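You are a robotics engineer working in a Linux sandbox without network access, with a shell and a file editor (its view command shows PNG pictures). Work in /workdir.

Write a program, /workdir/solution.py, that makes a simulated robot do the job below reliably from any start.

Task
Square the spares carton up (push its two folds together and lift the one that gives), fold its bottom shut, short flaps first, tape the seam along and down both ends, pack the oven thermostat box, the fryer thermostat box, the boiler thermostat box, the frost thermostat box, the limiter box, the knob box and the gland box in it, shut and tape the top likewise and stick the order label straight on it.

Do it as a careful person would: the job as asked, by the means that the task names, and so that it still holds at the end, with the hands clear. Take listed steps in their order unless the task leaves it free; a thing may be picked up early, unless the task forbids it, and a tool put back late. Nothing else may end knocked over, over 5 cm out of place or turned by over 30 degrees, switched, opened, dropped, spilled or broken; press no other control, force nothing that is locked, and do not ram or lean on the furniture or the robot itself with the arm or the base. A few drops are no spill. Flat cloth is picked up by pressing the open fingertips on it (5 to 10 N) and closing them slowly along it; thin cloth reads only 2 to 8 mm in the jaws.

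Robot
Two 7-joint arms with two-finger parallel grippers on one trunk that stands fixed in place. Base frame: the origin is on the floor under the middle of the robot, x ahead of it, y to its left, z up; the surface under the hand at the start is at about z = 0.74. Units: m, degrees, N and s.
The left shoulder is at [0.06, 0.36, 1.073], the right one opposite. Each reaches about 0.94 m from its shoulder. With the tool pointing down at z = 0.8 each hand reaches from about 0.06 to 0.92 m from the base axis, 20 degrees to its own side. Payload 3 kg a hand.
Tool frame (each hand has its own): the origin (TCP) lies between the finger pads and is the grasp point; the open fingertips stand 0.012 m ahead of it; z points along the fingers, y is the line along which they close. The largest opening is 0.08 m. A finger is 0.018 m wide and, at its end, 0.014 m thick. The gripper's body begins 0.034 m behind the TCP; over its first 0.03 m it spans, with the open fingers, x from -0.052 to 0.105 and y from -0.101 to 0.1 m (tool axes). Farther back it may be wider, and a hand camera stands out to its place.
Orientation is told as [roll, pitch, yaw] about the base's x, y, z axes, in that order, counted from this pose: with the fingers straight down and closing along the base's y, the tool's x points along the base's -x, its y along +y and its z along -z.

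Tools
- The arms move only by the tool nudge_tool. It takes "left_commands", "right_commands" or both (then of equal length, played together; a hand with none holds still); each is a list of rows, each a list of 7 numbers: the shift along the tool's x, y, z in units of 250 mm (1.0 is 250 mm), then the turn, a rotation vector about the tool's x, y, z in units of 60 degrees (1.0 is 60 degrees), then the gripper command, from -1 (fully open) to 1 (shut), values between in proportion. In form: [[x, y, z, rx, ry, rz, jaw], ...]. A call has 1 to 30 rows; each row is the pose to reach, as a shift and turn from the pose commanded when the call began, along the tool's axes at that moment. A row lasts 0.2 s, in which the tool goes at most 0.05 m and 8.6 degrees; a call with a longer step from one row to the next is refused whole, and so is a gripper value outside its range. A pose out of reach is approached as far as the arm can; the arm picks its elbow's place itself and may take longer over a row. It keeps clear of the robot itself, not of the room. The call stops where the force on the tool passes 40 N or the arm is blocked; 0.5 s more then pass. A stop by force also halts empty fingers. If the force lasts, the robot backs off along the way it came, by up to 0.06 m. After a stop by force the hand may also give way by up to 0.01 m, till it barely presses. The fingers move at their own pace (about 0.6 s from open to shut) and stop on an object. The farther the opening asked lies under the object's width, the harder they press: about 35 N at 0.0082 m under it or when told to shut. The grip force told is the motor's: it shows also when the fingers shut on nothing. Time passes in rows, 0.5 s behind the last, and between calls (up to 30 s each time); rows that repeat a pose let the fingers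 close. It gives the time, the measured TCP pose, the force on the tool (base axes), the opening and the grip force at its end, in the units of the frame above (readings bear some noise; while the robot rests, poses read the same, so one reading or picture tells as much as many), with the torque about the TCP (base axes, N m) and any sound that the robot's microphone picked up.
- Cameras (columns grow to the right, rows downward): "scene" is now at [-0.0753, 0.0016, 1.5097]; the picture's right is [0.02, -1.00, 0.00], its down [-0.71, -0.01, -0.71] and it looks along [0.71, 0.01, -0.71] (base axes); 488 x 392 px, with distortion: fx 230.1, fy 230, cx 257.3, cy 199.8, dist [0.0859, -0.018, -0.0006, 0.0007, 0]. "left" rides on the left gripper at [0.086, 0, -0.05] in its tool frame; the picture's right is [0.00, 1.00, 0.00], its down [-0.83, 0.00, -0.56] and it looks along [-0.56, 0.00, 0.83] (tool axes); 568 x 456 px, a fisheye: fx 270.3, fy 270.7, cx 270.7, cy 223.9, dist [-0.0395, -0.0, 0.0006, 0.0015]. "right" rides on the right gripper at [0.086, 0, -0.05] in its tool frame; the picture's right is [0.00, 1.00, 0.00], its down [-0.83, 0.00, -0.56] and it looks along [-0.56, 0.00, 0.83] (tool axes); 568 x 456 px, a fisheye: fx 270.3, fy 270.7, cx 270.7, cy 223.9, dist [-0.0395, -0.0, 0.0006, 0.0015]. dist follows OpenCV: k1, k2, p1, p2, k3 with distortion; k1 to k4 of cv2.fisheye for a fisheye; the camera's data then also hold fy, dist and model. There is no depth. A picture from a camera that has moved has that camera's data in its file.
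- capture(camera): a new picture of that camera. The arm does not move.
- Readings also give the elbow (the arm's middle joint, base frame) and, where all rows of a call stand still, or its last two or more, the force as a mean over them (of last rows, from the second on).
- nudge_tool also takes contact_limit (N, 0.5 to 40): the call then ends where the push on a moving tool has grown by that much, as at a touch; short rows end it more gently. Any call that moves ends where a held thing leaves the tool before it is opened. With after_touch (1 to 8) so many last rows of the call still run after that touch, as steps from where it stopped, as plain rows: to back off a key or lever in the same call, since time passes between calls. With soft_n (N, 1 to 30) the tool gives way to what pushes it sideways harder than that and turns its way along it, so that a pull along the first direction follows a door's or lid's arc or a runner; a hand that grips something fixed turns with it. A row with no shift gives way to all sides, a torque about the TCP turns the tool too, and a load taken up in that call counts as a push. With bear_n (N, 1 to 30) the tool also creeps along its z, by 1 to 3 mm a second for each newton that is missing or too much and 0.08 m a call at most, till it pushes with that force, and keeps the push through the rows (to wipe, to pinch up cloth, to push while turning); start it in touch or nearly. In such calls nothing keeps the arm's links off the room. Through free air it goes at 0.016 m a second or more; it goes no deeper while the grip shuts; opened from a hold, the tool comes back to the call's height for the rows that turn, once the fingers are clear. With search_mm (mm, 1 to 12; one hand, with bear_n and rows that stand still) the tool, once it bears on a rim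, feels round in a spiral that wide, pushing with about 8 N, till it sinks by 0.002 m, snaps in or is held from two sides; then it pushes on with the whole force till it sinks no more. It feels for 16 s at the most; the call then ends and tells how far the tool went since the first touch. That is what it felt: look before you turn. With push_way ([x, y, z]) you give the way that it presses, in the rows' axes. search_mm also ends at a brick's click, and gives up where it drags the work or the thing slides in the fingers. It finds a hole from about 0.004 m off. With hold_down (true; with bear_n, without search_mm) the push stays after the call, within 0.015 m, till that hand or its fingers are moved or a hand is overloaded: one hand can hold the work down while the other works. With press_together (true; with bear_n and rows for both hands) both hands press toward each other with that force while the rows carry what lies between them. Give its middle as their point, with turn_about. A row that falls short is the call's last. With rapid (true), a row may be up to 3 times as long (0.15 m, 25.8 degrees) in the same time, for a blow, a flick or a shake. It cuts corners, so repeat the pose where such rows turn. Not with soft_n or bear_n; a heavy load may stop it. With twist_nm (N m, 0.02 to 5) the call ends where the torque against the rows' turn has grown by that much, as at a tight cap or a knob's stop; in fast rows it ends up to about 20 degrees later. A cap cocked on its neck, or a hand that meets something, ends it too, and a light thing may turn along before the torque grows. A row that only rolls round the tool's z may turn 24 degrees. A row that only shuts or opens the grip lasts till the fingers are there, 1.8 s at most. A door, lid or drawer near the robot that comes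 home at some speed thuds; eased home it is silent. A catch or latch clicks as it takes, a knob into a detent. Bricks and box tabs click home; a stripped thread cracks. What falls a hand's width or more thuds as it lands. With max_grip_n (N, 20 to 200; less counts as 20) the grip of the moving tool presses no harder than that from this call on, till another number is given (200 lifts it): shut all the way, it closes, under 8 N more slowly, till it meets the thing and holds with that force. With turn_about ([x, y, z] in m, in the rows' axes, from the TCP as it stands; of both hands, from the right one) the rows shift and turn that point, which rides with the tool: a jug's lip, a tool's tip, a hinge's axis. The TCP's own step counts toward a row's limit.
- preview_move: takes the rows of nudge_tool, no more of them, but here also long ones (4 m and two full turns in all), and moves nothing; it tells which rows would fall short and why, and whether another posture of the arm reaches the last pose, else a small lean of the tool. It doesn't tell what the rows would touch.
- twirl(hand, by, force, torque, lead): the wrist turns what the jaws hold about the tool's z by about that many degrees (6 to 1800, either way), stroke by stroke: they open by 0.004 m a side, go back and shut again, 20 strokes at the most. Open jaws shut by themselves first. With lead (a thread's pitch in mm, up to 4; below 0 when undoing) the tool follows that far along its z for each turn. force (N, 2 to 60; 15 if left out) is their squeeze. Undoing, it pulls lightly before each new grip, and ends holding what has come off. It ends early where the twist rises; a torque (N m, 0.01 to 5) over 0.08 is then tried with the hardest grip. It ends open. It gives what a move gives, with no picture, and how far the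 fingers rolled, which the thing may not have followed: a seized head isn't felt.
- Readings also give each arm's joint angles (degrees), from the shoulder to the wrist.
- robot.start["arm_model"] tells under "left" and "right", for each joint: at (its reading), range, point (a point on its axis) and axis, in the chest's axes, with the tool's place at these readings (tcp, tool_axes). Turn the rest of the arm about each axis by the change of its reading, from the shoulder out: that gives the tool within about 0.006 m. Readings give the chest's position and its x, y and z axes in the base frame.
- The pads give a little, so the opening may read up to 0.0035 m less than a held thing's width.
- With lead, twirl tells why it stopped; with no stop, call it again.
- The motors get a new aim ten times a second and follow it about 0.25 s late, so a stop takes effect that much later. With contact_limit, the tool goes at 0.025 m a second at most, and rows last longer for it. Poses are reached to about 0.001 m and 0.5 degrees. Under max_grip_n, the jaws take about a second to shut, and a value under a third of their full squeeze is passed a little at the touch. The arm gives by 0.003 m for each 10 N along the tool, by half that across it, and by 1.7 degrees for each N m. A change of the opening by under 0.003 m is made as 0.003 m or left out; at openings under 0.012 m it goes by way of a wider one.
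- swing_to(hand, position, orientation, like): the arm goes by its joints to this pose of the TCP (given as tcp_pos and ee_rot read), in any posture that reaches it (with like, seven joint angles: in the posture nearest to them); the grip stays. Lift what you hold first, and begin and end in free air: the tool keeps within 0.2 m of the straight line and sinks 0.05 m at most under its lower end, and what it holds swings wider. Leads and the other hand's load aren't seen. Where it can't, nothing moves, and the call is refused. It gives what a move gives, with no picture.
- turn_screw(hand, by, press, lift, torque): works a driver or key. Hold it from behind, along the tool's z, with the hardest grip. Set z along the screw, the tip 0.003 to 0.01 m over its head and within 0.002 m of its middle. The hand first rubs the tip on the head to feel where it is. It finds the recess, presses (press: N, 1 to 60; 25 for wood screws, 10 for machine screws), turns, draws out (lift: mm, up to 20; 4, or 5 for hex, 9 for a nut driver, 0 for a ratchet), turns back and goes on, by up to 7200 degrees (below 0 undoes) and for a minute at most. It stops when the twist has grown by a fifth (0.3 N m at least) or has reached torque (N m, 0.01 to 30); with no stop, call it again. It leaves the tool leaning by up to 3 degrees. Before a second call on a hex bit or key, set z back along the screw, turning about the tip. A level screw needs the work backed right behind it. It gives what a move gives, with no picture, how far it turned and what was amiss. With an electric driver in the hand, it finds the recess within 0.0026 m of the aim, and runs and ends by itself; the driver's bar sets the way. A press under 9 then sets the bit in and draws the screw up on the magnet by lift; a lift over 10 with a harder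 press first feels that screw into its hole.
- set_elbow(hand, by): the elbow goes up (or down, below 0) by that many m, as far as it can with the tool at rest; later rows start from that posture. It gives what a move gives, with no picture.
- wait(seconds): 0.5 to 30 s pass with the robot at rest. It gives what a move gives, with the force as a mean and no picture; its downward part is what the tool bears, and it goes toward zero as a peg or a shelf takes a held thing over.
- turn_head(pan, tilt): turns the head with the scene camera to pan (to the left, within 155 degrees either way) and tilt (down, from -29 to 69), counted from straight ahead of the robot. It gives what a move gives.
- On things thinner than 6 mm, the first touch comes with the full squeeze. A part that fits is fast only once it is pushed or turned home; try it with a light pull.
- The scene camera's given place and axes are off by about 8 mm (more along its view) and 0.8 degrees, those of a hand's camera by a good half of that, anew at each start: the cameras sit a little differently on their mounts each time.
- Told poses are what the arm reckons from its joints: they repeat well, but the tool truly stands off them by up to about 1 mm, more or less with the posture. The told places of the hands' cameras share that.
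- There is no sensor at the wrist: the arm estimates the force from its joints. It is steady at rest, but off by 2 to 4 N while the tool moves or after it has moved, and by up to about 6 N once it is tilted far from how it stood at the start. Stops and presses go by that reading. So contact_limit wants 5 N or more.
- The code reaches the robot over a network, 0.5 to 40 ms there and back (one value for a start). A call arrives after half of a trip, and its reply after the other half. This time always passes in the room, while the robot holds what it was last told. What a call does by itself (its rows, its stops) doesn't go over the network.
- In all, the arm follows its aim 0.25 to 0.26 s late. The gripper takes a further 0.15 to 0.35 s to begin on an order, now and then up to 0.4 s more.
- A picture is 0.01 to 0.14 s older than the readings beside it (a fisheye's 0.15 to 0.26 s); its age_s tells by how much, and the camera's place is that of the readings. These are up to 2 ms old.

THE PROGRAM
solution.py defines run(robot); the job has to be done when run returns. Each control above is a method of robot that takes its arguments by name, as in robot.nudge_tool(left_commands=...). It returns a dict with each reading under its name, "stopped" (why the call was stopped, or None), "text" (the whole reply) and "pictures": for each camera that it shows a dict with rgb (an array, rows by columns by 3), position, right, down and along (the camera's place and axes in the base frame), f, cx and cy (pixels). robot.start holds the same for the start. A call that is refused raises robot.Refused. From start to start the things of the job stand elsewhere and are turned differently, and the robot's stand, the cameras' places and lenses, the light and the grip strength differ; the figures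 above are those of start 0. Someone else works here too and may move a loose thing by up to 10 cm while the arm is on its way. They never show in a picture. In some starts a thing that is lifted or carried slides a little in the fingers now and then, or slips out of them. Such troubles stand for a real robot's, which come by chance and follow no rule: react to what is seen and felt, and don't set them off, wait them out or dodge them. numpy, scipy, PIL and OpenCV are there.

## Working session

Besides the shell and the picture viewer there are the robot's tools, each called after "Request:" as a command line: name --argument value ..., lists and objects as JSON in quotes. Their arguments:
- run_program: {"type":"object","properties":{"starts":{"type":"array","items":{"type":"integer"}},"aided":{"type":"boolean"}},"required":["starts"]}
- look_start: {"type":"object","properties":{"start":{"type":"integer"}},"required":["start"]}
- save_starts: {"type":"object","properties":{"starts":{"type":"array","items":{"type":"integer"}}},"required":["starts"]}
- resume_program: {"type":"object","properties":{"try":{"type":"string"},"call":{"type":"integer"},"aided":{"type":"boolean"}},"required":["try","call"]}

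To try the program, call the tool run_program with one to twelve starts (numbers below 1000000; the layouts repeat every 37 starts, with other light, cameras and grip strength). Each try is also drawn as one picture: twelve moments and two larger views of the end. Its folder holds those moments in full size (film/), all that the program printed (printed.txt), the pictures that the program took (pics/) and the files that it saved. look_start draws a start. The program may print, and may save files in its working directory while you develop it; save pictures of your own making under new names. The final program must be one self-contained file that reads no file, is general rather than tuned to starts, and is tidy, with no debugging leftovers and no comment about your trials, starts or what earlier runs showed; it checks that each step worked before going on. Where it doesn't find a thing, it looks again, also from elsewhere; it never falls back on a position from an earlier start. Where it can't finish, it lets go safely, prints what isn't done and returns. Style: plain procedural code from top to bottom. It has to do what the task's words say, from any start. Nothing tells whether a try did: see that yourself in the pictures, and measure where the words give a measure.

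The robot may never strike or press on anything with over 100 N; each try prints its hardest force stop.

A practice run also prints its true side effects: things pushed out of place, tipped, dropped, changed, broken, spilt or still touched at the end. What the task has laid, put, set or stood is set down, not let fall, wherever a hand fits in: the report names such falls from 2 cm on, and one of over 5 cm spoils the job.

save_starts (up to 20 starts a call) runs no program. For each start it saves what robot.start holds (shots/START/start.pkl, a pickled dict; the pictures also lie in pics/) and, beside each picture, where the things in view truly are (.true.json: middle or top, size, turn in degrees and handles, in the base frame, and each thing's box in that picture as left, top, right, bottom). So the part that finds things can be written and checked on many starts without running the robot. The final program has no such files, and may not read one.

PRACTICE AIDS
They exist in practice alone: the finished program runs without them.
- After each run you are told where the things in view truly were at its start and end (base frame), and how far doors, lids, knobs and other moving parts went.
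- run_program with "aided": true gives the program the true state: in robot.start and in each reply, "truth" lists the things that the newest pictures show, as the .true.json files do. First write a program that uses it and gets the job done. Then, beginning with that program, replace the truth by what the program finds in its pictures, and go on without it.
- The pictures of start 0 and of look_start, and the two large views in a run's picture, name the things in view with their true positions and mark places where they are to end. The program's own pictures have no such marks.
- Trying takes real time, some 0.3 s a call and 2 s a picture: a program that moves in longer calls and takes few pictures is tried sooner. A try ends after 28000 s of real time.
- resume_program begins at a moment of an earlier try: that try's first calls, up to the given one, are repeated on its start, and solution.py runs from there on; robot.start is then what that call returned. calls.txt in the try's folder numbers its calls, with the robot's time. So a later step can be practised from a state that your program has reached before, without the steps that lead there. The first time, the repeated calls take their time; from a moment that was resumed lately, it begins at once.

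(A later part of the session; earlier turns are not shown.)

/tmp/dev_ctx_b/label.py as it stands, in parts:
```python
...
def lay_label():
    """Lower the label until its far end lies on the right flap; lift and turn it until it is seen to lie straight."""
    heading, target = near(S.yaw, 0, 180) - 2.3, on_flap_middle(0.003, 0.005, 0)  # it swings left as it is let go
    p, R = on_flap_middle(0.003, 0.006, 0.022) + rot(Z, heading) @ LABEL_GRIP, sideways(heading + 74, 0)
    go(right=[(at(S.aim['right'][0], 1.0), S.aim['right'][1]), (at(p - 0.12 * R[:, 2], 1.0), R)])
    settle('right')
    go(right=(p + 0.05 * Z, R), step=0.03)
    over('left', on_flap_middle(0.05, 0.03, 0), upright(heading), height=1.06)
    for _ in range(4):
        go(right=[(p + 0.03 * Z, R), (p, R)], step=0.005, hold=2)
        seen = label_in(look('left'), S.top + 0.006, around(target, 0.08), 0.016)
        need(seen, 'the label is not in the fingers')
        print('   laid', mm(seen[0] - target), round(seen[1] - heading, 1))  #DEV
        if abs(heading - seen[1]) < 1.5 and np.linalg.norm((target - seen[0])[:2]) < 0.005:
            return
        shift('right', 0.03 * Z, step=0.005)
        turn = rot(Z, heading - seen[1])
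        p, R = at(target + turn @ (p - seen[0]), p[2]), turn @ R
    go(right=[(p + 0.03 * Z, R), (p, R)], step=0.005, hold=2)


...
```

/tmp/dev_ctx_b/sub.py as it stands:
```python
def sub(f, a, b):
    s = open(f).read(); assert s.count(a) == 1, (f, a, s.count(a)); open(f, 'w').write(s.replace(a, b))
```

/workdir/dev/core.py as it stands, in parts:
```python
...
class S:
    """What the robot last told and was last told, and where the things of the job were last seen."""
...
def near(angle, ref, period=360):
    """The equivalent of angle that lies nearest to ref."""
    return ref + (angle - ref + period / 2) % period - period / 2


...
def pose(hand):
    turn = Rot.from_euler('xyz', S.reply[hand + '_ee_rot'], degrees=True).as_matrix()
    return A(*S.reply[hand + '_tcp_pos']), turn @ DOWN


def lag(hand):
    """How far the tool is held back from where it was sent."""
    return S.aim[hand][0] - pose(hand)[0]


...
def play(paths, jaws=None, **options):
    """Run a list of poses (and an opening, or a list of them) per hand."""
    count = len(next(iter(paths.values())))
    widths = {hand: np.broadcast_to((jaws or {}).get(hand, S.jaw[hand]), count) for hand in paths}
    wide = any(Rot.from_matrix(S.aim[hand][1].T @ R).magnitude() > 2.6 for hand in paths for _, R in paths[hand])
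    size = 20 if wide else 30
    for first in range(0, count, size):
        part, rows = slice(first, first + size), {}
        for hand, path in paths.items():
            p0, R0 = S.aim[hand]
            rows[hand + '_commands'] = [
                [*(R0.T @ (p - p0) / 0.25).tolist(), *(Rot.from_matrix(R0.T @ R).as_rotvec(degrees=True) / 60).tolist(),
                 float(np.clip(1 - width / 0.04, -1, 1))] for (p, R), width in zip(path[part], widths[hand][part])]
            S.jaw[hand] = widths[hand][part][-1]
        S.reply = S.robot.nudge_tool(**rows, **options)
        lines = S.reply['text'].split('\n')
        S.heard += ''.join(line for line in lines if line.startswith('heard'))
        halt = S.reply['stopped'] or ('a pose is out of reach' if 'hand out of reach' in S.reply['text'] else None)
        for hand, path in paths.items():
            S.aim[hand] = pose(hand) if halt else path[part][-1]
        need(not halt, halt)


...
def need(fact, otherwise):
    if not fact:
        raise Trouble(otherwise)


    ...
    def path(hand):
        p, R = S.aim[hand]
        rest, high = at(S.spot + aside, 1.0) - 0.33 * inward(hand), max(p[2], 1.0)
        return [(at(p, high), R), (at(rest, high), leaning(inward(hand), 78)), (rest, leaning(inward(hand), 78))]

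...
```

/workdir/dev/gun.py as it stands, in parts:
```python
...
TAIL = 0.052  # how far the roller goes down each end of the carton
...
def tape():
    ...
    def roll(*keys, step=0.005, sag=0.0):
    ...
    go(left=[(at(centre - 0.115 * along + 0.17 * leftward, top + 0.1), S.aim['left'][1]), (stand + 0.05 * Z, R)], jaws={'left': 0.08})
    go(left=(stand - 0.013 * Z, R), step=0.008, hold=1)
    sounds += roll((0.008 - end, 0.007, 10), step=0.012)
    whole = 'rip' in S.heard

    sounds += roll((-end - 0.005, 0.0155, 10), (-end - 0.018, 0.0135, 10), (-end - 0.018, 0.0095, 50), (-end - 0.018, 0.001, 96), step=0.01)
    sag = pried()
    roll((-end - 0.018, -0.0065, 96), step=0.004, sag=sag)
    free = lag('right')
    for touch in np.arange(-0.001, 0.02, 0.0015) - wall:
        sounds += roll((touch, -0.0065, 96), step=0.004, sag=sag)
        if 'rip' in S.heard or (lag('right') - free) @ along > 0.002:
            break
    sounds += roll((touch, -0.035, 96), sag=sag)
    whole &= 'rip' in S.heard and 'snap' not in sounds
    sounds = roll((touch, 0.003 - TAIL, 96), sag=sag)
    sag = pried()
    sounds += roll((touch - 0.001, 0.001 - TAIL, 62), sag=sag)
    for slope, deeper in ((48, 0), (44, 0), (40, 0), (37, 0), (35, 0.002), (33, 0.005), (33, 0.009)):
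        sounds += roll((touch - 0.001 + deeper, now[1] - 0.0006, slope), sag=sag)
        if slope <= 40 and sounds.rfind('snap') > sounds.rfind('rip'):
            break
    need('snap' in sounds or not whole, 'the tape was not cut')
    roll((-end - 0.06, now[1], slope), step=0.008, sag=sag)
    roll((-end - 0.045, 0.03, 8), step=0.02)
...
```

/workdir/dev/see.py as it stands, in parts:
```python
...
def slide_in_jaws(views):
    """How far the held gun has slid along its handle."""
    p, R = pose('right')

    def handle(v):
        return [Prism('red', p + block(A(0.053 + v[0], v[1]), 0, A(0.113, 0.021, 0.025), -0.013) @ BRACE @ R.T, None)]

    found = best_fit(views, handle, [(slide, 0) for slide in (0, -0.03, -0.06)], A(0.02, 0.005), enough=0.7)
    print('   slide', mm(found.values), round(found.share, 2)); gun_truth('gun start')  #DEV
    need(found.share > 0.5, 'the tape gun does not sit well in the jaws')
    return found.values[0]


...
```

```bash
cd /workdir/runs; for d in $(ls -d 09*_start* 10*_start*); do if grep -q FINAL $d/log.txt 2>/dev/null; then echo -n "$d "; grep -B1 "^   laid" $d/log.txt | tail -2 | tr -d '\n' | tr -s ' '; grep FINAL $d/log.txt | cut -c15-45; fi; done
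```

```text
095_start1  [-4 -43 845] 4.0 0 troubles 0 
095_start2  [-3 -44 845] 2.0 0 troubles 1 
095_start4  [-3 -44 845] 1.0 0 troubles 0 
098_start11  label [639 -47] 0.4 0.85 err [-0 -1] -1.6 laid [-0 -0 -845] -0.3 [4 -42 845] 3.0 0 troubles 1 t
098_start12  label [625 -48] 0.0 0.84 err [-1 -3] -1.0 laid [-0 -0 -845] -0.1 [5 -41 845] 2.0 0 troubles 1 t
098_start13  label [638 -47] -0.4 0.86 err [0 -1] -1.4 laid [-0 0 -845] -0.4 [3 -42 845] 2.0 0 troubles 1 t
098_start15  label [638 -20] 0.2 0.86 err [-1 -1] -0.8 laid [-1 -0 -845] -0.1 [3 -45 845] 2.0 0 troubles 0 t
098_start16  label [636 -34] -0.1 0.89 err [1 -0] -1.1 laid [-4 -0 -845] -0.1 [-2 -42 845] 2.0 0 troubles 0 
098_start35  label [638 -46] -0.9 0.86 err [2 1] -1.9 laid [-2 1 -845] -0.2 [-2 -42 845] 2.0 0 troubles 0 
098_start6  label [639 -47] 0.6 0.87 err [-1 -1] -1.4 laid [0 -0 -845] 0.2 [4 -43 845] 2.0 0 troubles 0 t
098_start7  label [632 -50] -0.4 0.85 err [-1 -2] -1.4 laid [-4 -2 -845] -0.2 [-1 -43 845] 3.0 0 troubles 0 
107_start24  label [635 32] -0.5 0.72 err [-1 0] 0.5 laid [-4 0 -845] 1.2 [-5 -43 845] -1.0 0 troubles 1
107_start27  label [638 -45] -2.4 0.81 err [1 1] -1.4 laid [0 2 -845] -0.1 [1 -41 845] 1.0 0 troubles 0 t
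107_start31  label [633 -48] -1.5 0.90 err [-1 -0] -0.5 laid [-5 0 -845] 0.3 [-3 -43 845] 0.0 0 troubles 0 
109_start37  label [638 -45] -2.9 0.87 err [2 -0] -1.9 laid [1 1 -845] -0.4 [1 -42 845] 0.0 0 troubles 0 t
109_start40  label [641 -45] -4.0 0.87 err [0 1] -2.0 laid [3 1 -845] -1.1 [3 -41 845] -2.0 0 troubles 0 
109_start45  label [636 1] -2.1 0.85 err [0 -1] -1.1 laid [-1 -0 -845] -0.4 [1 -44 845] 1.0 0 troubles 1 t
109_start47  label [640 -43] -2.8 0.84 err [2 -0] -1.8 laid [2 4 -845] -0.2 [-0 -37 845] -4.0 0 troubles 0
109_start55  label [637 -35] -2.8 0.89 err [1 0] -1.8 laid [-0 1 -845] -0.8 [-1 -40 845] -1.0 0 troubles 0
109_start57  label [637 -44] -2.1 0.87 err [0 1] -1.1 laid [-2 2 -845] 0.3 [-3 -39 845] -1.0 0 troubles 1
109_start58  label [637 -30] -2.1 0.87 err [1 -0] -1.1 laid [-1 2 -845] 0.0 [-0 -40 845] 0.0 0 troubles 1 
109_start59  label [638 -10] -3.0 0.87 err [1 -2] -2.0 laid [1 -1 -845] -0.1 [2 -44 845] 0.0 0 troubles 1 t
```

```bash
cd /workdir/dev; cat sub.py; cat > /tmp/e1.py <<'E'
from sub import sub
sub('core.py', """        for hand, path in paths.items():
            S.aim[hand] = pose(hand) if halt else path[part][-1]
""", """        for hand, path in paths.items():
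            S.aim[hand] = pose(hand) if halt else path[part][-1]
        if halt and 'left the tool' in halt:
            S.reply = S.robot.wait(seconds=1.5)  # the emptied jaws take a moment to shut
""")
sub('gun.py', """    free = lag('right')
    for touch in np.arange(-0.001, 0.02, 0.0015) - wall:
        sounds += roll((touch, -0.0065, 96), step=0.004, sag=sag)
        if 'rip' in S.heard or (lag('right') - free) @ along > 0.002:
            break
    sounds += roll((touch, -0.035, 96), sag=sag)
    whole &= 'rip' in S.heard and 'snap' not in sounds
    sounds = roll((touch, 0.003 - TAIL, 96), sag=sag)
""", """    free, down = lag('right'), ''
    for touch in np.arange(-0.001, 0.02, 0.0015) - wall:
        down += roll((touch, -0.0065, 96), step=0.004, sag=sag)
        if 'rip' in down or (lag('right') - free) @ along > 0.002:
            break
    down += roll((touch, -0.035, 96), sag=sag)
    whole &= 'rip' in down and 'snap' not in sounds + down
    sounds = roll((touch, 0.003 - TAIL, 96), sag=sag)
""")
sub('see.py', "need(found.share > 0.5, 'the tape gun does not sit", "need(found.share > 0.42, 'the tape gun does not sit")
sub('label.py', "near(S.yaw, 0, 180) - 2.3,", "near(S.yaw, 0, 180) - 1.7,")
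E
PYTHONPATH=. python3 /tmp/e1.py && ./m.py - 0 9 4
```

```text
def sub(f, a, b):
    s = open(f).read(); assert s.count(a) == 1, (f, a, s.count(a)); open(f, 'w').write(s.replace(a, b))
```

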